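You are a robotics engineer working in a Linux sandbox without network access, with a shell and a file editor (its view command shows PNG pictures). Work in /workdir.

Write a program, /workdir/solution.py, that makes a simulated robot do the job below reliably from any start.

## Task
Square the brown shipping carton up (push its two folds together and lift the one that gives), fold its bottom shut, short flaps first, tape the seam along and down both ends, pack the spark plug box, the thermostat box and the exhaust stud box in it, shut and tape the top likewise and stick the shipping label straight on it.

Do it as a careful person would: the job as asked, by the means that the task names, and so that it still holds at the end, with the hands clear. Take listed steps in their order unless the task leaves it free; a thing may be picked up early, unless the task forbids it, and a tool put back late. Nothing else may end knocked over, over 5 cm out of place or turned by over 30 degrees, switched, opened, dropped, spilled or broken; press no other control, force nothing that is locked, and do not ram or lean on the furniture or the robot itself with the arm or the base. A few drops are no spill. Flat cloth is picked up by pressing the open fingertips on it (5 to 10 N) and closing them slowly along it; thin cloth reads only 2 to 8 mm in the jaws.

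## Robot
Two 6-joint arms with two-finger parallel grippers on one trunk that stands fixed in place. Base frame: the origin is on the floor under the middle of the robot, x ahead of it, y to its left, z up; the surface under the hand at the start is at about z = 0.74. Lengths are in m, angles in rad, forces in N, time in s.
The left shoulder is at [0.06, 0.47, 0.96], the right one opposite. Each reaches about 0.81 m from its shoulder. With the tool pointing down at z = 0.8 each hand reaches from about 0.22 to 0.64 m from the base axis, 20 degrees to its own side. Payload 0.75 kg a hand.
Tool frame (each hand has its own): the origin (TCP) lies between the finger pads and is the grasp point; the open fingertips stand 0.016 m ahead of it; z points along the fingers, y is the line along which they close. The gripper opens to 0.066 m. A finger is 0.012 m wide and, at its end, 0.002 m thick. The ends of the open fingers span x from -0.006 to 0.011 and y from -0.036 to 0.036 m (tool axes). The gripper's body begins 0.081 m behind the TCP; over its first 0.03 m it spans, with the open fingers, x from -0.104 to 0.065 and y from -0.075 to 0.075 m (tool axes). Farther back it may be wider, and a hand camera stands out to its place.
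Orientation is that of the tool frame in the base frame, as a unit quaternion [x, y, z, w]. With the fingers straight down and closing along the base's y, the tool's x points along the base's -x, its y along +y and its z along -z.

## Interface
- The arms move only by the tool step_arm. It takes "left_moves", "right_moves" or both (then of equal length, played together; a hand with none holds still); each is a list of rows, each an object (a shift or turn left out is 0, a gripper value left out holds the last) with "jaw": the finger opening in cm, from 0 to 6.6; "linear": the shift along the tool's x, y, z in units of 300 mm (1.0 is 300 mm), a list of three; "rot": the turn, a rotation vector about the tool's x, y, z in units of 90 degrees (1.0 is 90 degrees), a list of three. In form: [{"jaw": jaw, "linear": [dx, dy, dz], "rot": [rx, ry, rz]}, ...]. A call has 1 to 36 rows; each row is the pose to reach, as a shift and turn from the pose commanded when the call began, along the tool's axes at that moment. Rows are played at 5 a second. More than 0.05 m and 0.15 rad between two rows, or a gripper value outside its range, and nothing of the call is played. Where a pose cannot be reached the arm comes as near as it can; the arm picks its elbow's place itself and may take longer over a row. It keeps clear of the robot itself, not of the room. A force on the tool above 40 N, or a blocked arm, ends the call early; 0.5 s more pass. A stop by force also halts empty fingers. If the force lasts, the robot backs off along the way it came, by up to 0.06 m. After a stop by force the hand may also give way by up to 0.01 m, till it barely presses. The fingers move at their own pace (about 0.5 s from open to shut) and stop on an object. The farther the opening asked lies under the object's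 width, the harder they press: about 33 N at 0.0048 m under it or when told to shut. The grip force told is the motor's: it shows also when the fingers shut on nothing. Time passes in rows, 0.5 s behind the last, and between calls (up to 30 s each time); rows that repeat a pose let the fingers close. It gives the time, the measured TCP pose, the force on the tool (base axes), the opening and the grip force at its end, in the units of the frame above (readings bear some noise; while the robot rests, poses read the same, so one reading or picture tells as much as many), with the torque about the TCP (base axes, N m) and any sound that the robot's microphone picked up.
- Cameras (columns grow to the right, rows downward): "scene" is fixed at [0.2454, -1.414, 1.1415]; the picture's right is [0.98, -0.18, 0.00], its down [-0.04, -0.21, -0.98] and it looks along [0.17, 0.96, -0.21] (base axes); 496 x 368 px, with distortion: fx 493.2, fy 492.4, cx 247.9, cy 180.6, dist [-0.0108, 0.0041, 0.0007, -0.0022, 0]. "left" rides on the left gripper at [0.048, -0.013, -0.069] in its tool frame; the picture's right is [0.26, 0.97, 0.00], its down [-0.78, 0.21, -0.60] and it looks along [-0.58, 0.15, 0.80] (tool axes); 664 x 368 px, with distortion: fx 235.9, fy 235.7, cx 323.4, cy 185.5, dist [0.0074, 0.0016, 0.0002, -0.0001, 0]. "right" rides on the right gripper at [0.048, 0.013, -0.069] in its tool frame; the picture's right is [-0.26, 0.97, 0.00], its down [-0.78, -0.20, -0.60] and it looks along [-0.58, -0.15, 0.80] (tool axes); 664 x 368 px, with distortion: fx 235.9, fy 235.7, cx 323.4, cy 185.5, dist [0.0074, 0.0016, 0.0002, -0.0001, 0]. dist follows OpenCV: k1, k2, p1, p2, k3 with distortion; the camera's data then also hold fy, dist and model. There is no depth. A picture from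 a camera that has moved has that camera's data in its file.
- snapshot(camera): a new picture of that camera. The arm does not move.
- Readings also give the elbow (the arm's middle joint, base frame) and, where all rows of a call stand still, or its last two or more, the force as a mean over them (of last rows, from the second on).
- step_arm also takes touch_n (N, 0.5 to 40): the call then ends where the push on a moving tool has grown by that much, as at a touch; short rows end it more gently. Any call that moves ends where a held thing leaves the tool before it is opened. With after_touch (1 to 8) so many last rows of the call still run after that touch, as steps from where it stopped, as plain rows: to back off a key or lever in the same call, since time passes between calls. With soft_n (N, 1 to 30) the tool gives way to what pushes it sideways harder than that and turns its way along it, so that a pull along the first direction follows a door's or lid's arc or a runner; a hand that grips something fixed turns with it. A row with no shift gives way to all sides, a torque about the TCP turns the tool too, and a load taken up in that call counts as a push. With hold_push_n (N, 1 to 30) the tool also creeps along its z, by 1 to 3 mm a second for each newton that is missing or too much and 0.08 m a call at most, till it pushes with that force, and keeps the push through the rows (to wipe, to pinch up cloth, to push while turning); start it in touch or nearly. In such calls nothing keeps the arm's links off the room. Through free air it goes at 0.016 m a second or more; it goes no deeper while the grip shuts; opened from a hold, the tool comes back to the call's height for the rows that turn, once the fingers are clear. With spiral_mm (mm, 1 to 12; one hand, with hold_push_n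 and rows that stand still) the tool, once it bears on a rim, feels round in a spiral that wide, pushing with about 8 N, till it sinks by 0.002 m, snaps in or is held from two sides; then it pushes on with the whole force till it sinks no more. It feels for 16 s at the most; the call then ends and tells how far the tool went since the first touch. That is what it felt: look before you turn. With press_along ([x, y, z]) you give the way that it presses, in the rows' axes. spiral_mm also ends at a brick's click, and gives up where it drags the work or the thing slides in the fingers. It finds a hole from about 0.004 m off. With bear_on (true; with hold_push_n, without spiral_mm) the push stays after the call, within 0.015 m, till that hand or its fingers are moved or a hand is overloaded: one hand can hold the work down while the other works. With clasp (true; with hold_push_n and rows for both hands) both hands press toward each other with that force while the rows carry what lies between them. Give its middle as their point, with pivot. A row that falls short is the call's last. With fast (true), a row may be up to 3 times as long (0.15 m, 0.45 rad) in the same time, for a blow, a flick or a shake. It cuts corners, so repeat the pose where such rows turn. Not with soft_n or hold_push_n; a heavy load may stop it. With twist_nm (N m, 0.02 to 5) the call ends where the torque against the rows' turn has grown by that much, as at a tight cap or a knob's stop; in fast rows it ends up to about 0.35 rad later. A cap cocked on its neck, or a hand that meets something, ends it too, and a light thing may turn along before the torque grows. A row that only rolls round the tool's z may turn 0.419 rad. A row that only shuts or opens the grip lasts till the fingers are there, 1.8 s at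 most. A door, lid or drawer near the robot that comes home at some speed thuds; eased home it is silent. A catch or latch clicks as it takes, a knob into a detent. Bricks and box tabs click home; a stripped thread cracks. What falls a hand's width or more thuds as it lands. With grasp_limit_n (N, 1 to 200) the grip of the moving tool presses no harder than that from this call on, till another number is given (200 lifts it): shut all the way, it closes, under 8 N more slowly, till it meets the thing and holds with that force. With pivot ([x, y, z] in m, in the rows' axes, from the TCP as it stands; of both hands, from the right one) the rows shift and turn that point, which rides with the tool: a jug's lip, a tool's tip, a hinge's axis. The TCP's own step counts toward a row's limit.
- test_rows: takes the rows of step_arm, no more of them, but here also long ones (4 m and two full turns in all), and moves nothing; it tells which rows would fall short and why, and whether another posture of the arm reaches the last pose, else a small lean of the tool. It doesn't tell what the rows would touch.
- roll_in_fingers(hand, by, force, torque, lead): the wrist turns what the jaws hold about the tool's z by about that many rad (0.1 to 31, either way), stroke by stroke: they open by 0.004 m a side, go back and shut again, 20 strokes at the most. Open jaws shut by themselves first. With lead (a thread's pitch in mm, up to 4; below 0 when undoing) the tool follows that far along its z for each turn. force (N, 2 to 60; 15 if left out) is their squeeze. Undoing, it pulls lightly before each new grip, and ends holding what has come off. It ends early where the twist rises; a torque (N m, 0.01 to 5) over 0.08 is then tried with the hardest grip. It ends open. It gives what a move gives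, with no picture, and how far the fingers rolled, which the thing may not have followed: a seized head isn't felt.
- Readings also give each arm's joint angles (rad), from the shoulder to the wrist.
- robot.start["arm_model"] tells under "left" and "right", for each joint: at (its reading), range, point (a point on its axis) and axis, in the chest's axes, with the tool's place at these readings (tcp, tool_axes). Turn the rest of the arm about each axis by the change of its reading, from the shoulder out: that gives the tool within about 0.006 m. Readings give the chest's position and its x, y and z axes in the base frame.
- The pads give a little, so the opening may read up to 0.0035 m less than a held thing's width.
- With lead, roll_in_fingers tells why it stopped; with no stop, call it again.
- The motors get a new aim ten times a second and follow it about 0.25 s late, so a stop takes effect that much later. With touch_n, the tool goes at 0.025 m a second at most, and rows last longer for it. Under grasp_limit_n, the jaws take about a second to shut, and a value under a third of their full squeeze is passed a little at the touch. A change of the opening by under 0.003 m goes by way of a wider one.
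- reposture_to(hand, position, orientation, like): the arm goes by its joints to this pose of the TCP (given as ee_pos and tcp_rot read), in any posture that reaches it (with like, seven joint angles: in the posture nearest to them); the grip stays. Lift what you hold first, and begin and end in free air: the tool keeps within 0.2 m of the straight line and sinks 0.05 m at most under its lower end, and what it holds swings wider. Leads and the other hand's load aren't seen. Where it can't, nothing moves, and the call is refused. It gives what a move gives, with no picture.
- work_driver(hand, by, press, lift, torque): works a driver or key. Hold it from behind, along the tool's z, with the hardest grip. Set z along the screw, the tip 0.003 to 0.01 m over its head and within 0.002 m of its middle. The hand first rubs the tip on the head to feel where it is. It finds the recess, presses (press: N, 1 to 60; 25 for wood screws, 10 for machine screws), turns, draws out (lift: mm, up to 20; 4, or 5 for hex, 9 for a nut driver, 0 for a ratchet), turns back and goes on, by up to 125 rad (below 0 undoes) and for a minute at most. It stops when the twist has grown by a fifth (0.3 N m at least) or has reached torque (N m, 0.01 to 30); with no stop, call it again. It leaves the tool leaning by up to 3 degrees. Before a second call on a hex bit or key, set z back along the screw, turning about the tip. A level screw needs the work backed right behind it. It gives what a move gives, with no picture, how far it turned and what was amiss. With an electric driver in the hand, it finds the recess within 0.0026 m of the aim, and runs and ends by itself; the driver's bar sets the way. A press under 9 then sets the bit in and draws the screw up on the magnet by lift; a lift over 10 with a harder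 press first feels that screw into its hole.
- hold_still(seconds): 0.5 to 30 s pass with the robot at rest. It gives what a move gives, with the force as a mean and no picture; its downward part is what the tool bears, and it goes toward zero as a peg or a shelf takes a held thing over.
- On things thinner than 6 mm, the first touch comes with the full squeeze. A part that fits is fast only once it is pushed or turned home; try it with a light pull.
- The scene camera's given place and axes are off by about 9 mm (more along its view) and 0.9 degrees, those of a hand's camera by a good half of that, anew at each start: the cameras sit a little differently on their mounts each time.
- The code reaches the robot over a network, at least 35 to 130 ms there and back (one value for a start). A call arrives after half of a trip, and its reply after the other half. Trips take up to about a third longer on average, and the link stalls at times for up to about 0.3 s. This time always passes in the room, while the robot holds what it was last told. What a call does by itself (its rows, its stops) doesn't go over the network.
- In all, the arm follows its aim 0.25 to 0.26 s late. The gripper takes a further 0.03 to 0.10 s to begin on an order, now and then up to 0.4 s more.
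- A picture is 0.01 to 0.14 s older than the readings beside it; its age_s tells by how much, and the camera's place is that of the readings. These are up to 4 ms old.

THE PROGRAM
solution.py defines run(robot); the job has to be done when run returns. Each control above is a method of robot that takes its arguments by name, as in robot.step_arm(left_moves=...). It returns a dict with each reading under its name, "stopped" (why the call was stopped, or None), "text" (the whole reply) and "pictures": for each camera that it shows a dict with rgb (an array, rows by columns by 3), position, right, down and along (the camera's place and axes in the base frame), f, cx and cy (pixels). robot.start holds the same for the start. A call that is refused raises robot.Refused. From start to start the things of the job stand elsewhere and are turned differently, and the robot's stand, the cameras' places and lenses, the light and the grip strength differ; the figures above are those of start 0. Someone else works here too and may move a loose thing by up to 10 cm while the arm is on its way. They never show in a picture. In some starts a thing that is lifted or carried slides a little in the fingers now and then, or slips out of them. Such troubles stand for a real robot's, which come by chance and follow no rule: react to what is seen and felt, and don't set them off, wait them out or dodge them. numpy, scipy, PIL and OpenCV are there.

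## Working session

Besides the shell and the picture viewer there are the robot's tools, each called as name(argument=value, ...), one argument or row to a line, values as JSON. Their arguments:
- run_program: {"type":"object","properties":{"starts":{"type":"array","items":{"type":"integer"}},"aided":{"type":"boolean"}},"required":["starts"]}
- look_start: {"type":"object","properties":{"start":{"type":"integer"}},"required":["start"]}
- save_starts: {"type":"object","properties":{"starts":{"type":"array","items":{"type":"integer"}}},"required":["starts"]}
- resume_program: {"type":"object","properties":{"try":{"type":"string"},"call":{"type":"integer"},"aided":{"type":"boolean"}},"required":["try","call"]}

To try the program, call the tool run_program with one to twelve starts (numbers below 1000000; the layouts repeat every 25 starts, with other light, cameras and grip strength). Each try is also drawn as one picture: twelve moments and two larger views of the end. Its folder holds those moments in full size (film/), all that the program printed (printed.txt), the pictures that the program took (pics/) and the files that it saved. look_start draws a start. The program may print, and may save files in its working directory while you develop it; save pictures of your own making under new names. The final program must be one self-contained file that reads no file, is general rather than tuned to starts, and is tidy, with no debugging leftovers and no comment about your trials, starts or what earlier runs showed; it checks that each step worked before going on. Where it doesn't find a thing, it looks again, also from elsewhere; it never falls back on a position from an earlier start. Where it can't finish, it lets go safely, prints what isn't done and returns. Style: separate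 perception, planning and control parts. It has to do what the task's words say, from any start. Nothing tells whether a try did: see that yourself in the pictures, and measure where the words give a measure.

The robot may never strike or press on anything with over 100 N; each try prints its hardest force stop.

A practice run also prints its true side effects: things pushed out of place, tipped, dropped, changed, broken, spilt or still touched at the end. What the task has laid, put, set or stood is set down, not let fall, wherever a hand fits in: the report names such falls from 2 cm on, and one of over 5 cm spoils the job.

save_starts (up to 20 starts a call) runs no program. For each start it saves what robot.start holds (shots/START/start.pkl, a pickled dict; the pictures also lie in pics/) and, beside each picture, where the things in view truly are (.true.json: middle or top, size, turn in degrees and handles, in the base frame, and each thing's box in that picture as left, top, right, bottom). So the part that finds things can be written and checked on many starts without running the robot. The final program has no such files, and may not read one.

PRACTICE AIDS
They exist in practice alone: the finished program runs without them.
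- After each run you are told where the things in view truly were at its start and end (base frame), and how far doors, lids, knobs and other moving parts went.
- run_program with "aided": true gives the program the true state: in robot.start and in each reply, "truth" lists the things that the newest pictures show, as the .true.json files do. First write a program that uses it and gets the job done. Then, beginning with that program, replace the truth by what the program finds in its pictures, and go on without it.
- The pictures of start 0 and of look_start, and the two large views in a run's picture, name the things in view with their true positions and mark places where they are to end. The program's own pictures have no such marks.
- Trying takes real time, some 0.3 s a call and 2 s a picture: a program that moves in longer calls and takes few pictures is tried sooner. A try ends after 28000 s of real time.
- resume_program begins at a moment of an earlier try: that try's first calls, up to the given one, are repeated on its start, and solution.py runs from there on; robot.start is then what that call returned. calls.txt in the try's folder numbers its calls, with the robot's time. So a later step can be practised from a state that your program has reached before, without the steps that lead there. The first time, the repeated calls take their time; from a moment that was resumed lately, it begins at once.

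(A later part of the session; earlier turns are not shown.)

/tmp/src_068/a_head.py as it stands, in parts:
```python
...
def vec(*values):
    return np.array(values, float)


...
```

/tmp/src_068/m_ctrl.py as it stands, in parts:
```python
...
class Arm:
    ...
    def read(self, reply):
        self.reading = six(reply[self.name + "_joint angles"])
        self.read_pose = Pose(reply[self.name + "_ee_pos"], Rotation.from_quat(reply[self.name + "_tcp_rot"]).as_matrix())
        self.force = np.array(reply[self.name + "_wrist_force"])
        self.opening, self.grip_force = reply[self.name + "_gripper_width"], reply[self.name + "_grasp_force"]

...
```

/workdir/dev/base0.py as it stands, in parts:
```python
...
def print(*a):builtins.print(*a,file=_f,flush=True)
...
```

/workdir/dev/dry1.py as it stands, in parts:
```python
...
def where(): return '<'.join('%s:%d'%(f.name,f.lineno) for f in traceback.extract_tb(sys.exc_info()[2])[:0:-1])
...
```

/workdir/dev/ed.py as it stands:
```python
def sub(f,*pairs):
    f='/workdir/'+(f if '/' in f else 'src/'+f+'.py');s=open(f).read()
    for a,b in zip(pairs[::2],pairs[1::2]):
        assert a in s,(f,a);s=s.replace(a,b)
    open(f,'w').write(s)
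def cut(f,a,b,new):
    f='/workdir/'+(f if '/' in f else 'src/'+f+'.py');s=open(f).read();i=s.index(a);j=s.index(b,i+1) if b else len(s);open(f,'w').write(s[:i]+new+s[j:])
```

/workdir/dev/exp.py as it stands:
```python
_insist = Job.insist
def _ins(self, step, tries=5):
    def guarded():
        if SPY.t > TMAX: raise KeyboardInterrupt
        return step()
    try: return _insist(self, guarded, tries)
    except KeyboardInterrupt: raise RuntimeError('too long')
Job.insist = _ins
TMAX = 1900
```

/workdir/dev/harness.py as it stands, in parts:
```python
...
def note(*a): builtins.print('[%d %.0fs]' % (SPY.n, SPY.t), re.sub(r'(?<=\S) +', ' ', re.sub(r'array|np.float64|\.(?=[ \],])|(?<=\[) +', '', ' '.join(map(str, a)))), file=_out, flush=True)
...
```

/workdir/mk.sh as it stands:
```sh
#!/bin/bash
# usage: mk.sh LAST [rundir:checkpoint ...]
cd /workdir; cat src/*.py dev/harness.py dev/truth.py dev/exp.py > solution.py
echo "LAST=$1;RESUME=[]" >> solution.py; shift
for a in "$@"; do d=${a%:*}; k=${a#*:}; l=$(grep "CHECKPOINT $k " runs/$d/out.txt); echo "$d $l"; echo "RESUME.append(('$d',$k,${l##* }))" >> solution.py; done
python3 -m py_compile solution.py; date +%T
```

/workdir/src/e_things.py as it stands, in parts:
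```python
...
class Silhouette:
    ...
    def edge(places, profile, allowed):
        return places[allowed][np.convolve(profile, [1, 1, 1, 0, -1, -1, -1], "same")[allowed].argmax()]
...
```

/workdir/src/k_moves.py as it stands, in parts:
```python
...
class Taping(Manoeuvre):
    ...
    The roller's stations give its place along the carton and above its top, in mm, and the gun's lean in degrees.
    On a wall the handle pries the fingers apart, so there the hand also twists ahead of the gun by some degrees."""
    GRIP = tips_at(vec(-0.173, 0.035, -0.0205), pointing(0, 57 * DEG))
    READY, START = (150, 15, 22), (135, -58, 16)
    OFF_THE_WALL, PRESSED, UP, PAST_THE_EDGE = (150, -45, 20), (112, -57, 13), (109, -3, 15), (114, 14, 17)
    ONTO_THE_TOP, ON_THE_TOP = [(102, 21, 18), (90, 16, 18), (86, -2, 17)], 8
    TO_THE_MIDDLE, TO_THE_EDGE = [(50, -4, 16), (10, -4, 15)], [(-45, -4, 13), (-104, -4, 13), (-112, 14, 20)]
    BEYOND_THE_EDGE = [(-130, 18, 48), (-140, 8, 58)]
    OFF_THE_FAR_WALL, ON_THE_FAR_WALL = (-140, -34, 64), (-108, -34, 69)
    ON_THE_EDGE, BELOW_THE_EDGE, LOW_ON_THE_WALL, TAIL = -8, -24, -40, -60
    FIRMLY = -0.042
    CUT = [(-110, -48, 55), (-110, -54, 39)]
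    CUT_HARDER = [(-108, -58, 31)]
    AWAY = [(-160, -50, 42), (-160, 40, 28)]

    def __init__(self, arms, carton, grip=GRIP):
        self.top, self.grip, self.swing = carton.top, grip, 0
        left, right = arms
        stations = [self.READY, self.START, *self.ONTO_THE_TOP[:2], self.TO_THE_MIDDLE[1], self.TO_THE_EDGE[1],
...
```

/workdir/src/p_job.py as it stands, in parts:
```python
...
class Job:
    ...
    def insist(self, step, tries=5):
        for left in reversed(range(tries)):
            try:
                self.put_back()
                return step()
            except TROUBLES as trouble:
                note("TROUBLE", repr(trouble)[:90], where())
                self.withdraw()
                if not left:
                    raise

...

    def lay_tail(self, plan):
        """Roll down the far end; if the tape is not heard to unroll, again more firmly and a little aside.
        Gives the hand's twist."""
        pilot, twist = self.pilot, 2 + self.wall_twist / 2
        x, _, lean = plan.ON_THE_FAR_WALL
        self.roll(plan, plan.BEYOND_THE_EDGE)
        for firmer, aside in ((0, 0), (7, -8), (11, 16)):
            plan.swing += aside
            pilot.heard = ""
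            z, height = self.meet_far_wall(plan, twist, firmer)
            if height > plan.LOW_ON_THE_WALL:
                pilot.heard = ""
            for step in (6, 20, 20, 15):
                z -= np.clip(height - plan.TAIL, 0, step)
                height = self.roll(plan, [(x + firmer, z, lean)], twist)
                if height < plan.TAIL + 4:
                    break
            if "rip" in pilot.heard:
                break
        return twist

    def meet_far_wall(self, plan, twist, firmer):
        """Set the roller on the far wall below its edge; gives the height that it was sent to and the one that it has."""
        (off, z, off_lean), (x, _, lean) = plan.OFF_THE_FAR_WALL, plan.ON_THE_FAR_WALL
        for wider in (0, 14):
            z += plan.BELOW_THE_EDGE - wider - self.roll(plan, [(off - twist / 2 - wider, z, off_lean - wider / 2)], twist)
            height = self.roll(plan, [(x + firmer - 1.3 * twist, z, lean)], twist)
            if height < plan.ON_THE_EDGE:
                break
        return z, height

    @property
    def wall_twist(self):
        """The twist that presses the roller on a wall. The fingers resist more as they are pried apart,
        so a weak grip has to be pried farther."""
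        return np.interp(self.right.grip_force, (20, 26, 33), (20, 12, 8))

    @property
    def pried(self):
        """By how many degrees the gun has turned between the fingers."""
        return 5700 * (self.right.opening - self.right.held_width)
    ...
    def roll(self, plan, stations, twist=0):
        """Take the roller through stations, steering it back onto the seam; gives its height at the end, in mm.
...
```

```bash
cd /workdir; cat > /tmp/e3.py <<'E'
exec(open('/workdir/dev/ed.py').read())
sub('k_moves','''    OFF_THE_FAR_WALL, ON_THE_FAR_WALL = (-140, -34, 64), (-108, -34, 69)
    ON_THE_EDGE, BELOW_THE_EDGE, LOW_ON_THE_WALL, TAIL = -8, -24, -40, -60
''','''    OFF_THE_FAR_WALL, ON_THE_FAR_WALL, TAIL = (-140, -12, 62), (-117, -30, 69), (-110, -60, 69)
    ON_THE_EDGE, LOW_ON_THE_WALL = -8, -40
''')
cut('p_job','    def lay_tail','    @property\n    def wall_twist','''    def lay_tail(self, plan):
        """Roll down the far end; if the tape is not heard to unroll, again more firmly and a little aside.
        Gives the hand's twist."""
        pilot, twist = self.pilot, 2 + self.wall_twist / 2
        x, end, lean = plan.TAIL
        self.roll(plan, plan.BEYOND_THE_EDGE)
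        for firmer, aside in ((0, 0), (7, -8), (11, 16)):
            plan.swing += aside
            pilot.heard = ""
            z, height = self.meet_far_wall(plan, twist, firmer)
            if height > plan.LOW_ON_THE_WALL:
                pilot.heard = ""
            for _ in range(3):
                z -= np.clip(height - end, 8, 20)
                height = self.roll(plan, [(x + firmer, z, lean)], twist)
                if height < end + 4:
                    break
            if "rip" in pilot.heard:
                break
        return twist

    def meet_far_wall(self, plan, twist, firmer):
        """Set the roller on the far wall, sinking all the while lest it ride up over the edge.
        Gives the height that it was sent to and the one that it has."""
        off, z, off_lean = plan.OFF_THE_FAR_WALL - twist * vec(0.5, 2, 0)
        x, wanted, lean = plan.ON_THE_FAR_WALL
        for wider in (0, 14):
            height = self.roll(plan, [(off - wider, z, off_lean - wider / 2)], twist)
            z += np.clip(wanted - wider - height, -25, 15 if firmer else -5)
            height = self.roll(plan, [(x + firmer, z, lean)], twist)
            if height < plan.ON_THE_EDGE:
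                break
        return z, height

''')
sub('p_job','''                note("TROUBLE", repr(trouble)[:90], where())
''','''                note("TROUBLE", repr(trouble)[:90], where())
                print(f"Trouble: {trouble}.")
''')
E
python3 /tmp/e3.py; ./mk.sh 14; cat dev/dry_patch.py; OMP_NUM_THREADS=1 timeout 400 python3 dev/dry1.py 2 7 13 2>&1 | tail
```

```text
10:29:38
2: 895 calls 314 pics 87 hops 2 cpu 41 merit 0.5 390,-180,-90 360,20,-75 380,-185,-62 380,-185,-62
7: 928 calls 337 pics 92 hops 6 cpu 35 merit 0.3 350,-180,-96 360,0,-75 360,-170,-59 360,-170,-59
13: 884 calls 319 pics 90 hops 3 cpu 34 merit 0.3 370,-180,-96 360,0,-75 380,-185,-62 380,-185,-62
```

run_program(
  starts=[43,45,46,47,48,49,52,54,57,63,62,65],
  aided=true,
)

```text
start 43: the program ran to its end; ended at 1117 s after 567 calls; force stops 0; side effects: none; picture: runs/071_start43/film.png
truly, at the start (base frame, m): brown shipping carton middle [0.386, -0.096, 0.742], turned -81.0 degrees; spark plug box middle [0.308, 0.128, 0.76], turned -174.0 degrees; brown shipping carton inside top [0.341, -0.102, 0.818], turned -81.0 degrees; thermostat box middle [0.461, 0.28, 0.76], turned -110.0 degrees; exhaust stud box middle [0.446, 0.124, 0.755], turned 39.0 degrees; shipping label middle [0.611, 0.105, 0.815], turned -80.0 degrees; brown shipping carton left bottom flap middle [0.296, -0.074, 0.748], turned to 0.0 degrees (shut 90.0, open 0.0); brown shipping carton front bottom flap middle [0.298, -0.109, 0.742], turned to 0.0 degrees (shut 90.0, open 0.0); brown shipping carton left wall middle [0.38, -0.061, 0.748], turned to 2.0 degrees (shut 90.0, open 0.0); brown shipping carton back bottom flap middle [0.32, -0.257, 0.751], turned to 0.0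 degrees (shut 90.0, open 0.0); brown shipping carton back wall middle [0.408, -0.244, 0.751], turned to 178.0 degrees (shut 90.0, open 0.0); brown shipping carton left top flap middle [0.464, -0.048, 0.748], turned to 0.0 degrees (shut 90.0, open 0.0); brown shipping carton front top flap middle [0.473, -0.082, 0.742], turned to 0.0 degrees (shut 90.0, open 0.0); brown shipping carton back top flap middle [0.496, -0.231, 0.751], turned to 0.0 degrees (shut 90.0, open 0.0); label feeder middle [0.643, 0.11, 0.777], turned -80.0 degrees
truly, at the end (base frame, m): brown shipping carton middle [0.459, -0.144, 0.792], turned -63.0 degrees; shipping label middle [0.423, -0.149, 0.845], turned -154.0 degrees; brown shipping carton right top flap middle [0.424, -0.248, 0.839], turned to 90.3 degrees (shut 90.0, open 0.0); brown shipping carton back top flap middle [0.359, -0.202, 0.843], turned to 89.9 degrees (shut 90.0, open 0.0); brown shipping carton right wall middle [0.443, -0.281, 0.792], turned to 87.4 degrees (shut 90.0, open 0.0); red tape gun middle [0.468, -0.486, 0.769], turned 10.0 degrees; brown shipping carton back wall middle [0.325, -0.219, 0.792], turned to 92.6 degrees (shut 90.0, open 0.0); brown shipping carton front top flap middle [0.425, -0.161, 0.843], turned to 90.3 degrees (shut 90.0, open 0.0); brown shipping carton left top flap middle [0.36, -0.115, 0.839], turned to 90.9 degrees (shut 90.0, open 0.0); brown shipping carton left wall middle [0.342, -0.082, 0.792], turned to 87.4 degrees (shut 90.0, open 0.0)
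truly, parts that move: brown shipping carton left bottom flap turns from 90 (shut) to 0 (open) degrees: 0 at the start, 0 to 150.9 on the way, 89.7 at the end; brown shipping carton front bottom flap turns from 90 (shut) to 0 (open) degrees: 0 at the start, -1.5 to 90.3 on the way, 90 at the end; brown shipping carton left wall turns from 90 (shut) to 0 (open) degrees: 2 at the start, 2 to 132.3 on the way, 87.4 at the end; brown shipping carton back bottom flap turns from 90 (shut) to 0 (open) degrees: 0 at the start, -13.9 to 90.3 on the way, 90 at the end; brown shipping carton back wall turns from 90 (shut) to 0 (open) degrees: 178 at the start, 47.7 to 178 on the way, 92.6 at the end; brown shipping carton left top flap turns from 90 (shut) to 0 (open) degrees: 0 at the start, 0 to 151.4 on the way, 90.9 at the end; brown shipping carton front top flap turns from 90 (shut) to 0 (open) degrees: 0 at the start, -102.5 to 90.3 on the way, 90.3 at the end; brown shipping carton back top flap turns from 90 (shut) to 0 (open) degrees: 0 at the start, -99.8 to 90.3 on the way, 89.9 at the end
Trouble: the left hand has lost its hold.
Trouble: the left hand has lost its hold.
Trouble: the carton does not follow the hands.
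ok 14

start 45: the program ran to its end; ended at 1274 s after 626 calls; force stops 0; side effects: none; picture: runs/071_start45/film.png
truly, at the start (base frame, m): brown shipping carton middle [0.39, -0.125, 0.742], turned -90.0 degrees; spark plug box middle [0.383, 0.033, 0.76], turned -97.0 degrees; brown shipping carton inside top [0.345, -0.125, 0.818], turned -90.0 degrees; thermostat box middle [0.308, 0.229, 0.76], turned 28.0 degrees; exhaust stud box middle [0.393, 0.16, 0.755], turned -167.0 degrees; shipping label middle [0.533, 0.13, 0.815], turned -90.0 degrees; brown shipping carton left bottom flap middle [0.305, -0.09, 0.748], turned to 0.0 degrees (shut 90.0, open 0.0); brown shipping carton left wall middle [0.39, -0.09, 0.748], turned to 2.0 degrees (shut 90.0, open 0.0); brown shipping carton front bottom flap middle [0.301, -0.125, 0.742], turned to 0.0 degrees (shut 90.0, open 0.0); brown shipping carton left top flap middle [0.475, -0.09, 0.748], turned to 0.0 degrees (shut 90.0, open 0.0); brown shipping carton front top flap middle [0.479, -0.125, 0.742], turned to 0.0 degrees (shut 90.0, open 0.0); brown shipping carton back bottom flap middle [0.301, -0.275, 0.751], turned to 0.0 degrees (shut 90.0, open 0.0); brown shipping carton back wall middle [0.39, -0.275, 0.751], turned to 178.0 degrees (shut 90.0, open 0.0); brown shipping carton right bottom flap middle [0.305, -0.31, 0.744], turned to -0.0 degrees (shut 90.0, open 0.0); brown shipping carton right wall middle [0.39, -0.31, 0.744], turned to 2.0 degrees (shut 90.0, open 0.0); brown shipping carton back top flap middle [0.479, -0.275, 0.751], turned to 0.0 degrees (shut 90.0, open 0.0)
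truly, at the end (base frame, m): brown shipping carton middle [0.424, -0.146, 0.792], turned -62.0 degrees; shipping label middle [0.384, -0.154, 0.845], turned -153.0 degrees; brown shipping carton right top flap middle [0.391, -0.25, 0.839], turned to 90.2 degrees (shut 90.0, open 0.0); brown shipping carton back top flap middle [0.324, -0.204, 0.843], turned to 89.8 degrees (shut 90.0, open 0.0); brown shipping carton right wall middle [0.41, -0.283, 0.792], turned to 88.3 degrees (shut 90.0, open 0.0); red tape gun middle [0.42, -0.537, 0.769], turned 12.0 degrees; brown shipping carton back wall middle [0.291, -0.222, 0.792], turned to 91.7 degrees (shut 90.0, open 0.0); brown shipping carton front top flap middle [0.391, -0.164, 0.843], turned to 90.3 degrees (shut 90.0, open 0.0); brown shipping carton back bottom flap middle [0.324, -0.204, 0.742], turned to 90.0 degrees (shut 90.0, open 0.0); brown shipping carton left wall middle [0.305, -0.085, 0.792], turned to 88.3 degrees (shut 90.0, open 0.0)
truly, parts that move: brown shipping carton left bottom flap turns from 90 (shut) to 0 (open) degrees: 0 at the start, 0 to 150.9 on the way, 89.7 at the end; brown shipping carton left wall turns from 90 (shut) to 0 (open) degrees: 2 at the start, 2 to 134.6 on the way, 88.3 at the end; brown shipping carton front bottom flap turns from 90 (shut) to 0 (open) degrees: 0 at the start, -1.6 to 90.4 on the way, 90 at the end; brown shipping carton left top flap turns from 90 (shut) to 0 (open) degrees: 0 at the start, 0 to 151.2 on the way, 90 at the end; brown shipping carton front top flap turns from 90 (shut) to 0 (open) degrees: 0 at the start, -102.5 to 90.3 on the way, 90.3 at the end; brown shipping carton back bottom flap turns from 90 (shut) to 0 (open) degrees: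 0 at the start, -13.6 to 90.4 on the way, 90 at the end; brown shipping carton back wall turns from 90 (shut) to 0 (open) degrees: 178 at the start, 45.4 to 178 on the way, 91.7 at the end; brown shipping carton right bottom flap turns from 90 (shut) to 0 (open) degrees: -0 at the start, -0 to 150.1 on the way, 89.7 at the end
Trouble: the left hand has lost its hold.
ok 14

start 46: the program ran to its end; ended at 1212 s after 597 calls; force stops 0; side effects: none; picture: runs/071_start46/film.png
truly, at the start (base frame, m): brown shipping carton middle [0.399, -0.235, 0.742], turned -69.0 degrees; spark plug box middle [0.333, -0.013, 0.76], turned -57.0 degrees; brown shipping carton inside top [0.357, -0.252, 0.818], turned -69.0 degrees; thermostat box middle [0.399, 0.113, 0.76], turned 29.0 degrees; exhaust stud box middle [0.364, 0.214, 0.755], turned 84.0 degrees; shipping label middle [0.524, 0.064, 0.815], turned -115.0 degrees; brown shipping carton left bottom flap middle [0.307, -0.234, 0.748], turned to 0.0 degrees (shut 90.0, open 0.0); brown shipping carton left wall middle [0.386, -0.203, 0.748], turned to 2.0 degrees (shut 90.0, open 0.0); brown shipping carton front bottom flap middle [0.316, -0.268, 0.742], turned to 0.0 degrees (shut 90.0, open 0.0); brown shipping carton left top flap middle [0.465, -0.172, 0.748], turned to 0.0 degrees (shut 90.0, open 0.0); brown shipping carton back bottom flap middle [0.371, -0.407, 0.751], turned to 0.0 degrees (shut 90.0, open 0.0); brown shipping carton front top flap middle [0.482, -0.203, 0.742], turned to 0.0 degrees (shut 90.0, open 0.0); brown shipping carton back wall middle [0.454, -0.375, 0.751], turned to 178.0 degrees (shut 90.0, open 0.0); brown shipping carton right bottom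 flap middle [0.387, -0.439, 0.744], turned to -0.0 degrees (shut 90.0, open 0.0); brown shipping carton right wall middle [0.466, -0.408, 0.744], turned to 2.0 degrees (shut 90.0, open 0.0); brown shipping carton back top flap middle [0.536, -0.343, 0.751], turned to 0.0 degrees (shut 90.0, open 0.0)
truly, at the end (base frame, m): brown shipping carton middle [0.436, -0.142, 0.792], turned -55.0 degrees; shipping label middle [0.342, -0.205, 0.845], turned -146.0 degrees; brown shipping carton right top flap middle [0.416, -0.249, 0.839], turned to 89.9 degrees (shut 90.0, open 0.0); brown shipping carton back top flap middle [0.344, -0.212, 0.843], turned to 90.0 degrees (shut 90.0, open 0.0); brown shipping carton right wall middle [0.438, -0.28, 0.792], turned to 88.0 degrees (shut 90.0, open 0.0); brown shipping carton back wall middle [0.313, -0.234, 0.792], turned to 92.0 degrees (shut 90.0, open 0.0); red tape gun middle [0.412, -0.59, 0.769], turned 11.0 degrees; brown shipping carton front top flap middle [0.405, -0.164, 0.843], turned to 90.2 degrees (shut 90.0, open 0.0); brown shipping carton left top flap middle [0.334, -0.127, 0.839], turned to 90.2 degrees (shut 90.0, open 0.0); brown shipping carton left wall middle [0.311, -0.096, 0.792], turned to 88.0 degrees (shut 90.0, open 0.0)
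truly, parts that move: brown shipping carton left bottom flap turns from 90 (shut) to 0 (open) degrees: 0 at the start, 0 to 151.9 on the way, 89.7 at the end; brown shipping carton left wall turns from 90 (shut) to 0 (open) degrees: 2 at the start, 2 to 135 on the way, 88 at the end; brown shipping carton front bottom flap turns from 90 (shut) to 0 (open) degrees: 0 at the start, -1.5 to 90.4 on the way, 90 at the end; brown shipping carton left top flap turns from 90 (shut) to 0 (open) degrees: 0 at the start, 0 to 150.9 on the way, 90.2 at the end; brown shipping carton back bottom flap turns from 90 (shut) to 0 (open) degrees: 0 at the start, -12 to 90.4 on the way, 90 at the end; brown shipping carton front top flap turns from 90 (shut) to 0 (open) degrees: 0 at the start, -102.4 to 90.4 on the way, 90.2 at the end; brown shipping carton back wall turns from 90 (shut) to 0 (open) degrees: 178 at the start, 45 to 178 on the way, 92 at the end; brown shipping carton right bottom flap turns from 90 (shut) to 0 (open) degrees: -0 at the start, -0 to 151.9 on the way, 89.7 at the end
ok 14

start 47: the program ran to its end; ended at 1090 s after 568 calls; force stops 0; side effects: none; picture: runs/071_start47/film.png
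truly, at the start (base frame, m): spark plug box middle [0.333, -0.003, 0.76], turned -92.0 degrees; brown shipping carton inside top [0.474, -0.19, 0.818], turned -99.0 degrees; thermostat box middle [0.426, 0.045, 0.76], turned 0.0 degrees; exhaust stud box middle [0.333, -0.174, 0.755], turned 59.0 degrees; shipping label middle [0.604, 0.126, 0.815], turned -110.0 degrees; brown shipping carton back bottom flap middle [0.407, -0.331, 0.751], turned to 0.0 degrees (shut 90.0, open 0.0); brown shipping carton back wall middle [0.495, -0.345, 0.751], turned to 178.0 degrees (shut 90.0, open 0.0); brown shipping carton right bottom flap middle [0.406, -0.367, 0.744], turned to -0.0 degrees (shut 90.0, open 0.0); brown shipping carton right wall middle [0.489, -0.38, 0.744], turned to 2.0 degrees (shut 90.0, open 0.0); brown shipping carton left bottom flap middle [0.44, -0.149, 0.748], turned to 0.0 degrees (shut 90.0, open 0.0); brown shipping carton back top flap middle [0.583, -0.359, 0.751], turned to 0.0 degrees (shut 90.0, open 0.0); brown shipping carton front bottom flap middle [0.431, -0.183, 0.742], turned to 0.0 degrees (shut 90.0, open 0.0); brown shipping carton left wall middle [0.524, -0.162, 0.748], turned to 2.0 degrees (shut 90.0, open 0.0); label feeder middle [0.635, 0.114, 0.777], turned -110.0 degrees; red tape gun middle [0.454, -0.586, 0.769], turned 10.0 degrees; brown shipping carton left top flap middle [0.608, -0.176, 0.748], turned to 0.0 degrees (shut 90.0, open 0.0)
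truly, at the end (base frame, m): brown shipping carton middle [0.453, -0.155, 0.792], turned -61.0 degrees; shipping label middle [0.346, -0.2, 0.845], turned -151.0 degrees; brown shipping carton right top flap middle [0.422, -0.261, 0.839], turned to 89.9 degrees (shut 90.0, open 0.0); brown shipping carton back top flap middle [0.356, -0.217, 0.843], turned to 90.0 degrees (shut 90.0, open 0.0); brown shipping carton right wall middle [0.442, -0.293, 0.792], turned to 87.5 degrees (shut 90.0, open 0.0); brown shipping carton back wall middle [0.322, -0.236, 0.792], turned to 92.5 degrees (shut 90.0, open 0.0); brown shipping carton front top flap middle [0.42, -0.174, 0.843], turned to 90.2 degrees (shut 90.0, open 0.0); red tape gun middle [0.462, -0.587, 0.769], turned 10.0 degrees; brown shipping carton left top flap middle [0.353, -0.13, 0.839], turned to 90.5 degrees (shut 90.0, open 0.0); brown shipping carton back bottom flap middle [0.356, -0.217, 0.742], turned to 90.0 degrees (shut 90.0, open 0.0); brown shipping carton left wall middle [0.333, -0.098, 0.792], turned to 87.5 degrees (shut 90.0, open 0.0)
truly, parts that move: brown shipping carton back bottom flap turns from 90 (shut) to 0 (open) degrees: 0 at the start, -11.5 to 90.3 on the way, 90 at the end; brown shipping carton back wall turns from 90 (shut) to 0 (open) degrees: 178 at the start, 45.2 to 178 on the way, 92.5 at the end; brown shipping carton right bottom flap turns from 90 (shut) to 0 (open) degrees: -0 at the start, -0 to 150.7 on the way, 89.7 at the end; brown shipping carton right wall turns from 90 (shut) to 0 (open) degrees: 2 at the start, 2 to 134.8 on the way, 87.5 at the end; brown shipping carton left bottom flap turns from 90 (shut) to 0 (open) degrees: 0 at the start, 0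 to 150.9 on the way, 89.7 at the end; brown shipping carton back top flap turns from 90 (shut) to 0 (open) degrees: 0 at the start, -102.4 to 90.4 on the way, 90 at the end; brown shipping carton front bottom flap turns from 90 (shut) to 0 (open) degrees: 0 at the start, -1.5 to 90.3 on the way, 90 at the end; brown shipping carton left wall turns from 90 (shut) to 0 (open) degrees: 2 at the start, 2 to 134.8 on the way, 87.5 at the end
ok 14

start 48: the program ran to its end; ended at 1284 s after 653 calls; force stops 0; side effects: none; picture: runs/071_start48/film.png
truly, at the start (base frame, m): brown shipping carton middle [0.361, -0.104, 0.742], turned -82.0 degrees; spark plug box middle [0.361, 0.238, 0.76], turned 179.0 degrees; brown shipping carton inside top [0.317, -0.111, 0.818], turned -82.0 degrees; thermostat box middle [0.315, 0.383, 0.76], turned -68.0 degrees; exhaust stud box middle [0.467, 0.135, 0.755], turned 150.0 degrees; shipping label middle [0.468, 0.319, 0.815], turned -68.0 degrees; brown shipping carton left wall middle [0.356, -0.069, 0.748], turned to 2.0 degrees (shut 90.0, open 0.0); brown shipping carton left top flap middle [0.44, -0.057, 0.748], turned to 0.0 degrees (shut 90.0, open 0.0); brown shipping carton left bottom flap middle [0.272, -0.082, 0.748], turned to 0.0 degrees (shut 90.0, open 0.0); brown shipping carton front top flap middle [0.449, -0.091, 0.742], turned to 0.0 degrees (shut 90.0, open 0.0); brown shipping carton front bottom flap middle [0.273, -0.117, 0.742], turned to 0.0 degrees (shut 90.0, open 0.0); label feeder middle [0.498, 0.331, 0.777], turned -68.0 degrees; brown shipping carton back wall middle [0.382, -0.253, 0.751], turned to 178.0 degrees (shut 90.0, open 0.0); brown shipping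 carton back top flap middle [0.47, -0.24, 0.751], turned to 0.0 degrees (shut 90.0, open 0.0); brown shipping carton back bottom flap middle [0.294, -0.265, 0.751], turned to 0.0 degrees (shut 90.0, open 0.0); leaflet middle [0.72, -0.065, 0.873], turned -83.0 degrees
truly, at the end (base frame, m): brown shipping carton middle [0.438, -0.122, 0.792], turned -59.0 degrees; shipping label middle [0.399, -0.136, 0.845], turned -150.0 degrees; brown shipping carton right top flap middle [0.41, -0.228, 0.839], turned to 90.7 degrees (shut 90.0, open 0.0); red tape gun middle [0.414, -0.437, 0.769], turned 10.0 degrees; brown shipping carton back top flap middle [0.342, -0.186, 0.843], turned to 89.9 degrees (shut 90.0, open 0.0); brown shipping carton right wall middle [0.431, -0.26, 0.792], turned to 87.4 degrees (shut 90.0, open 0.0); label feeder middle [0.498, 0.331, 0.777], turned -68.0 degrees; brown shipping carton back wall middle [0.31, -0.206, 0.792], turned to 92.6 degrees (shut 90.0, open 0.0); brown shipping carton front top flap middle [0.405, -0.141, 0.843], turned to 90.3 degrees (shut 90.0, open 0.0); brown shipping carton left top flap middle [0.337, -0.1, 0.839], turned to 90.5 degrees (shut 90.0, open 0.0); brown shipping carton left wall middle [0.316, -0.068, 0.792], turned to 87.4 degrees (shut 90.0, open 0.0)
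truly, parts that move: brown shipping carton left wall turns from 90 (shut) to 0 (open) degrees: 2 at the start, 2 to 132.6 on the way, 87.4 at the end; brown shipping carton left top flap turns from 90 (shut) to 0 (open) degrees: 0 at the start, 0 to 150.7 on the way, 90.5 at the end; brown shipping carton left bottom flap turns from 90 (shut) to 0 (open) degrees: 0 at the start, 0 to 150.8 on the way, 89.7 at the end; brown shipping carton front top flap turns from 90 (shut) to 0 (open) degrees: 0 at the start, -101.6 to 90.3 on the way, 90.3 at the end; brown shipping carton front bottom flap turns from 90 (shut) to 0 (open) degrees: 0 at the start, -2.1 to 90.3 on the way, 90 at the end; brown shipping carton back wall turns from 90 (shut) to 0 (open) degrees: 178 at the start, 47.4 to 178 on the way, 92.6 at the end; brown shipping carton back top flap turns from 90 (shut) to 0 (open) degrees: 0 at the start, -100.7 to 90.3 on the way, 89.9 at the end; brown shipping carton back bottom flap turns from 90 (shut) to 0 (open) degrees: 0 at the start, -16 to 90.4 on the way, 90 at the end
Trouble: the carton does not follow the hands.
Trouble: the carton does not follow the hands.
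Trouble: the carton does not follow the hands.
ok 14

start 49: the program ran to its end; ended at 1190 s after 594 calls; force stops 0; side effects: none; picture: runs/071_start49/film.png
truly, at the start (base frame, m): brown shipping carton middle [0.466, -0.161, 0.742], turned -89.0 degrees; spark plug box middle [0.366, 0.081, 0.76], turned 50.0 degrees; brown shipping carton inside top [0.422, -0.162, 0.818], turned -89.0 degrees; thermostat box middle [0.488, 0.182, 0.76], turned 134.0 degrees; exhaust stud box middle [0.498, 0.051, 0.755], turned 110.0 degrees; shipping label middle [0.63, 0.079, 0.815], turned -87.0 degrees; brown shipping carton back bottom flap middle [0.381, -0.313, 0.751], turned to 0.0 degrees (shut 90.0, open 0.0); brown shipping carton front bottom flap middle [0.377, -0.163, 0.742], turned to 0.0 degrees (shut 90.0, open 0.0); brown shipping carton left bottom flap middle [0.38, -0.128, 0.748], turned to 0.0 degrees (shut 90.0, open 0.0); brown shipping carton right bottom flap middle [0.385, -0.348, 0.744], turned to -0.0 degrees (shut 90.0, open 0.0); brown shipping carton back wall middle [0.469, -0.311, 0.751], turned to 178.0 degrees (shut 90.0, open 0.0); brown shipping carton left wall middle [0.465, -0.126, 0.748], turned to 2.0 degrees (shut 90.0, open 0.0); brown shipping carton right wall middle [0.47, -0.346, 0.744], turned to 2.0 degrees (shut 90.0, open 0.0); brown shipping carton back top flap middle [0.558, -0.309, 0.751], turned to 0.0 degrees (shut 90.0, open 0.0); brown shipping carton front top flap middle [0.555, -0.159, 0.742], turned to 0.0 degrees (shut 90.0, open 0.0); brown shipping carton left top flap middle [0.55, -0.124, 0.748], turned to 0.0 degrees (shut 90.0, open 0.0)
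truly, at the end (base frame, m): brown shipping carton middle [0.473, -0.139, 0.792], turned -61.0 degrees; shipping label middle [0.436, -0.146, 0.845], turned -151.0 degrees; brown shipping carton right top flap middle [0.441, -0.244, 0.839], turned to 90.9 degrees (shut 90.0, open 0.0); brown shipping carton back top flap middle [0.375, -0.2, 0.843], turned to 89.9 degrees (shut 90.0, open 0.0); brown shipping carton right wall middle [0.46, -0.276, 0.792], turned to 87.4 degrees (shut 90.0, open 0.0); brown shipping carton back wall middle [0.341, -0.218, 0.792], turned to 92.6 degrees (shut 90.0, open 0.0); brown shipping carton front top flap middle [0.439, -0.157, 0.843], turned to 90.3 degrees (shut 90.0, open 0.0); red tape gun middle [0.514, -0.538, 0.769], turned 12.0 degrees; brown shipping carton left top flap middle [0.373, -0.113, 0.839], turned to 90.0 degrees (shut 90.0, open 0.0); brown shipping carton back bottom flap middle [0.375, -0.2, 0.742], turned to 90.0 degrees (shut 90.0, open 0.0); brown shipping carton left wall middle [0.353, -0.08, 0.792], turned to 87.4 degrees (shut 90.0, open 0.0)
truly, parts that move: brown shipping carton back bottom flap turns from 90 (shut) to 0 (open) degrees: 0 at the start, -14 to 90.4 on the way, 90 at the end; brown shipping carton front bottom flap turns from 90 (shut) to 0 (open) degrees: 0 at the start, -1.5 to 90.3 on the way, 90 at the end; brown shipping carton left bottom flap turns from 90 (shut) to 0 (open) degrees: 0 at the start, 0 to 151.4 on the way, 89.7 at the end; brown shipping carton right bottom flap turns from 90 (shut) to 0 (open) degrees: -0 at the start, -0 to 151.2 on the way, 89.7 at the end; brown shipping carton back wall turns from 90 (shut) to 0 (open) degrees: 178 at the start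, 45.1 to 178 on the way, 92.6 at the end; brown shipping carton left wall turns from 90 (shut) to 0 (open) degrees: 2 at the start, 2 to 134.9 on the way, 87.4 at the end; brown shipping carton right wall turns from 90 (shut) to 0 (open) degrees: 2 at the start, 2 to 134.9 on the way, 87.4 at the end; brown shipping carton back top flap turns from 90 (shut) to 0 (open) degrees: 0 at the start, -102.6 to 90.3 on the way, 89.9 at the end
Trouble: there is no room or reach for turning over.
Trouble: there is no room or reach for turning over.
Trouble: there is no room or reach for turning over.
ok 14

start 52: the program ran to its end; ended at 1087 s after 519 calls; force stops 0; side effects: exhaust stud box was let fall 2 cm into its place; picture: runs/071_start52/film.png
truly, at the start (base frame, m): brown shipping carton middle [0.416, -0.079, 0.742], turned -101.0 degrees; spark plug box middle [0.552, 0.275, 0.76], turned 171.0 degrees; brown shipping carton inside top [0.372, -0.07, 0.818], turned -101.0 degrees; thermostat box middle [0.351, 0.173, 0.76], turned 173.0 degrees; exhaust stud box middle [0.495, 0.115, 0.755], turned 145.0 degrees; shipping label middle [0.627, 0.085, 0.815], turned -66.0 degrees; brown shipping carton front bottom flap middle [0.329, -0.061, 0.742], turned to 0.0 degrees (shut 90.0, open 0.0); brown shipping carton left bottom flap middle [0.34, -0.028, 0.748], turned to 0.0 degrees (shut 90.0, open 0.0); brown shipping carton back bottom flap middle [0.299, -0.208, 0.751], turned to 0.0 degrees (shut 90.0, open 0.0); brown shipping carton left wall middle [0.423, -0.044, 0.748], turned to 2.0 degrees (shut 90.0, open 0.0); brown shipping carton back wall middle [0.387, -0.226, 0.751], turned to 178.0 degrees (shut 90.0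, open 0.0); label feeder middle [0.657, 0.099, 0.777], turned -66.0 degrees; brown shipping carton left top flap middle [0.506, -0.061, 0.748], turned to 0.0 degrees (shut 90.0, open 0.0); brown shipping carton front top flap middle [0.503, -0.096, 0.742], turned to 0.0 degrees (shut 90.0, open 0.0); brown shipping carton back top flap middle [0.474, -0.243, 0.751], turned to 0.0 degrees (shut 90.0, open 0.0)
truly, at the end (base frame, m): brown shipping carton middle [0.45, -0.149, 0.792], turned -64.0 degrees; shipping label middle [0.33, -0.171, 0.846], turned -155.0 degrees; brown shipping carton right top flap middle [0.413, -0.253, 0.839], turned to 90.9 degrees (shut 90.0, open 0.0); brown shipping carton back top flap middle [0.349, -0.205, 0.843], turned to 90.0 degrees (shut 90.0, open 0.0); brown shipping carton right wall middle [0.431, -0.286, 0.792], turned to 87.4 degrees (shut 90.0, open 0.0); brown shipping carton back wall middle [0.314, -0.222, 0.792], turned to 92.6 degrees (shut 90.0, open 0.0); red tape gun middle [0.463, -0.54, 0.769], turned 10.0 degrees; brown shipping carton front top flap middle [0.415, -0.166, 0.843], turned to 90.3 degrees (shut 90.0, open 0.0); brown shipping carton left top flap middle [0.351, -0.119, 0.839], turned to 90.0 degrees (shut 90.0, open 0.0); brown shipping carton left wall middle [0.333, -0.085, 0.792], turned to 87.4 degrees (shut 90.0, open 0.0)
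truly, parts that move: brown shipping carton front bottom flap turns from 90 (shut) to 0 (open) degrees: 0 at the start, -1.5 to 90.3 on the way, 90 at the end; brown shipping carton left bottom flap turns from 90 (shut) to 0 (open) degrees: 0 at the start, 0 to 150.7 on the way, 89.7 at the end; brown shipping carton back bottom flap turns from 90 (shut) to 0 (open) degrees: 0 at the start, -13.5 to 90.3 on the way, 90 at the end; brown shipping carton left wall turns from 90 (shut) to 0 (open) degrees: 2 at the start, 2 to 132 on the way, 87.4 at the end; brown shipping carton back wall turns from 90 (shut) to 0 (open) degrees: 178 at the start, 48 to 178 on the way, 92.6 at the end; brown shipping carton left top flap turns from 90 (shut) to 0 (open) degrees: 0 at the start, 0 to 150.8 on the way, 90 at the end; brown shipping carton front top flap turns from 90 (shut) to 0 (open) degrees: 0 at the start, -101.1 to 90.3 on the way, 90.3 at the end; brown shipping carton back top flap turns from 90 (shut) to 0 (open) degrees: 0 at the start, -102.9 to 90.4 on the way, 90 at the end
ok 14

start 54: the program ran to its end; ended at 1070 s after 531 calls; force stops 0; side effects: none; picture: runs/071_start54/film.png
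truly, at the start (base frame, m): brown shipping carton middle [0.477, -0.172, 0.742], turned -87.0 degrees; spark plug box middle [0.452, 0.231, 0.76], turned -10.0 degrees; brown shipping carton inside top [0.432, -0.175, 0.818], turned -87.0 degrees; thermostat box middle [0.55, -0.018, 0.76], turned -78.0 degrees; exhaust stud box middle [0.444, 0.059, 0.755], turned -145.0 degrees; shipping label middle [0.533, 0.13, 0.815], turned -90.0 degrees; brown shipping carton left bottom flap middle [0.39, -0.142, 0.748], turned to 0.0 degrees (shut 90.0, open 0.0); brown shipping carton front bottom flap middle [0.388, -0.177, 0.742], turned to 0.0 degrees (shut 90.0, open 0.0); brown shipping carton left wall middle [0.474, -0.137, 0.748], turned to 2.0 degrees (shut 90.0, open 0.0); brown shipping carton back bottom flap middle [0.397, -0.327, 0.751], turned to 0.0 degrees (shut 90.0, open 0.0); brown shipping carton right bottom flap middle [0.403, -0.362, 0.744], turned to -0.0 degrees (shut 90.0, open 0.0); brown shipping carton back wall middle [0.485, -0.322, 0.751], turned to 178.0 degrees (shut 90.0, open 0.0); brown shipping carton left top flap middle [0.559, -0.132, 0.748], turned to 0.0 degrees (shut 90.0, open 0.0); label feeder middle [0.566, 0.13, 0.777], turned -90.0 degrees; brown shipping carton front top flap middle [0.565, -0.167, 0.742], turned to 0.0 degrees (shut 90.0, open 0.0); brown shipping carton back top flap middle [0.574, -0.316, 0.751], turned to 0.0 degrees (shut 90.0, open 0.0)
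truly, at the end (base frame, m): brown shipping carton middle [0.425, -0.134, 0.792], turned -59.0 degrees; shipping label middle [0.383, -0.146, 0.845], turned -151.0 degrees; brown shipping carton right top flap middle [0.396, -0.239, 0.839], turned to 90.0 degrees (shut 90.0, open 0.0); brown shipping carton back top flap middle [0.328, -0.197, 0.843], turned to 89.7 degrees (shut 90.0, open 0.0); brown shipping carton right wall middle [0.417, -0.271, 0.792], turned to 88.1 degrees (shut 90.0, open 0.0); red tape gun middle [0.407, -0.536, 0.769], turned 10.0 degrees; brown shipping carton back wall middle [0.295, -0.216, 0.792], turned to 91.9 degrees (shut 90.0, open 0.0); brown shipping carton front top flap middle [0.392, -0.153, 0.843], turned to 90.3 degrees (shut 90.0, open 0.0); brown shipping carton left wall middle [0.302, -0.079, 0.792], turned to 88.1 degrees (shut 90.0, open 0.0)
truly, parts that move: brown shipping carton left bottom flap turns from 90 (shut) to 0 (open) degrees: 0 at the start, 0 to 151.4 on the way, 89.7 at the end; brown shipping carton front bottom flap turns from 90 (shut) to 0 (open) degrees: 0 at the start, -1.8 to 90.3 on the way, 90 at the end; brown shipping carton left wall turns from 90 (shut) to 0 (open) degrees: 2 at the start, 2 to 133 on the way, 88.1 at the end; brown shipping carton back bottom flap turns from 90 (shut) to 0 (open) degrees: 0 at the start, -15.1 to 90.4 on the way, 90 at the end; brown shipping carton right bottom flap turns from 90 (shut) to 0 (open) degrees: -0 at the start, -0 to 150.8 on the way, 89.7 at the end; brown shipping carton back wall turns from 90 (shut) to 0 (open) degrees: 178 at the start, 47 to 178 on the way, 91.9 at the end; brown shipping carton left top flap turns from 90 (shut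) to 0 (open) degrees: 0 at the start, 0 to 150.3 on the way, 90.1 at the end; brown shipping carton front top flap turns from 90 (shut) to 0 (open) degrees: 0 at the start, -102.6 to 90.4 on the way, 90.3 at the end
ok 14

start 57: the program ran to its end; ended at 1022 s after 508 calls; force stops 0; side effects: none; picture: runs/071_start57/film.png
truly, at the start (base frame, m): brown shipping carton middle [0.382, -0.135, 0.742], turned -87.0 degrees; spark plug box middle [0.347, 0.096, 0.76], turned -70.0 degrees; brown shipping carton inside top [0.338, -0.138, 0.818], turned -87.0 degrees; thermostat box middle [0.418, 0.202, 0.76], turned 133.0 degrees; exhaust stud box middle [0.591, -0.047, 0.755], turned -95.0 degrees; shipping label middle [0.529, 0.14, 0.815], turned -89.0 degrees; brown shipping carton back wall middle [0.39, -0.285, 0.751], turned to 178.0 degrees (shut 90.0, open 0.0); brown shipping carton back bottom flap middle [0.301, -0.29, 0.751], turned to 0.0 degrees (shut 90.0, open 0.0); brown shipping carton left wall middle [0.38, -0.1, 0.748], turned to 2.0 degrees (shut 90.0, open 0.0); brown shipping carton front bottom flap middle [0.293, -0.14, 0.742], turned to 0.0 degrees (shut 90.0, open 0.0); brown shipping carton back top flap middle [0.479, -0.28, 0.751], turned to 0.0 degrees (shut 90.0, open 0.0); brown shipping carton left bottom flap middle [0.295, -0.105, 0.748], turned to 0.0 degrees (shut 90.0, open 0.0); brown shipping carton front top flap middle [0.471, -0.131, 0.742], turned to 0.0 degrees (shut 90.0, open 0.0); brown shipping carton left top flap middle [0.465, -0.096, 0.748], turned to 0.0 degrees (shut 90.0, open 0.0); label feeder middle [0.562, 0.141, 0.777], turned -89.0 degrees; leaflet middle [0.697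, -0.307, 0.873], turned -91.0 degrees
truly, at the end (base frame, m): brown shipping carton middle [0.429, -0.137, 0.792], turned -58.0 degrees; shipping label middle [0.332, -0.198, 0.845], turned -149.0 degrees; brown shipping carton right top flap middle [0.403, -0.242, 0.839], turned to 89.9 degrees (shut 90.0, open 0.0); brown shipping carton back top flap middle [0.334, -0.202, 0.843], turned to 90.0 degrees (shut 90.0, open 0.0); brown shipping carton right wall middle [0.424, -0.274, 0.792], turned to 88.1 degrees (shut 90.0, open 0.0); red tape gun middle [0.412, -0.538, 0.769], turned 10.0 degrees; brown shipping carton back wall middle [0.301, -0.222, 0.792], turned to 91.9 degrees (shut 90.0, open 0.0); brown shipping carton front top flap middle [0.397, -0.157, 0.843], turned to 90.2 degrees (shut 90.0, open 0.0); brown shipping carton left top flap middle [0.327, -0.116, 0.839], turned to 90.4 degrees (shut 90.0, open 0.0); brown shipping carton front bottom flap middle [0.397, -0.157, 0.742], turned to 90.0 degrees (shut 90.0, open 0.0); brown shipping carton left wall middle [0.306, -0.085, 0.792], turned to 88.1 degrees (shut 90.0, open 0.0); leaflet middle [0.697, -0.307, 0.873], turned -91.0 degrees
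truly, parts that move: brown shipping carton back wall turns from 90 (shut) to 0 (open) degrees: 178 at the start, 46.3 to 178 on the way, 91.9 at the end; brown shipping carton back bottom flap turns from 90 (shut) to 0 (open) degrees: 0 at the start, -14 to 90.4 on the way, 90 at the end; brown shipping carton left wall turns from 90 (shut) to 0 (open) degrees: 2 at the start, 2 to 133.7 on the way, 88.1 at the end; brown shipping carton front bottom flap turns from 90 (shut) to 0 (open) degrees: 0 at the start, -1.5 to 90.3 on the way, 90 at the end; brown shipping carton back top flap turns from 90 (shut) to 0 (open) degrees: 0 at the start, -99.6 to 90.3 on the way, 90 at the end; brown shipping carton left bottom flap turns from 90 (shut) to 0 (open) degrees: 0 at the start, 0 to 150.6 on the way, 89.7 at the end; brown shipping carton front top flap turns from 90 (shut) to 0 (open) degrees: 0 at the start, -101.7 to 90.4 on the way, 90.2 at the end; brown shipping carton left top flap turns from 90 (shut) to 0 (open) degrees: 0 at the start, 0 to 150.7 on the way, 90.4 at the end
Trouble: the right arm cannot work at [ 0.584 -0.049  0.824].
ok 14

start 63: the program ran to its end; ended at 1332 s after 645 calls; force stops 0; side effects: none; picture: runs/071_start63/film.png
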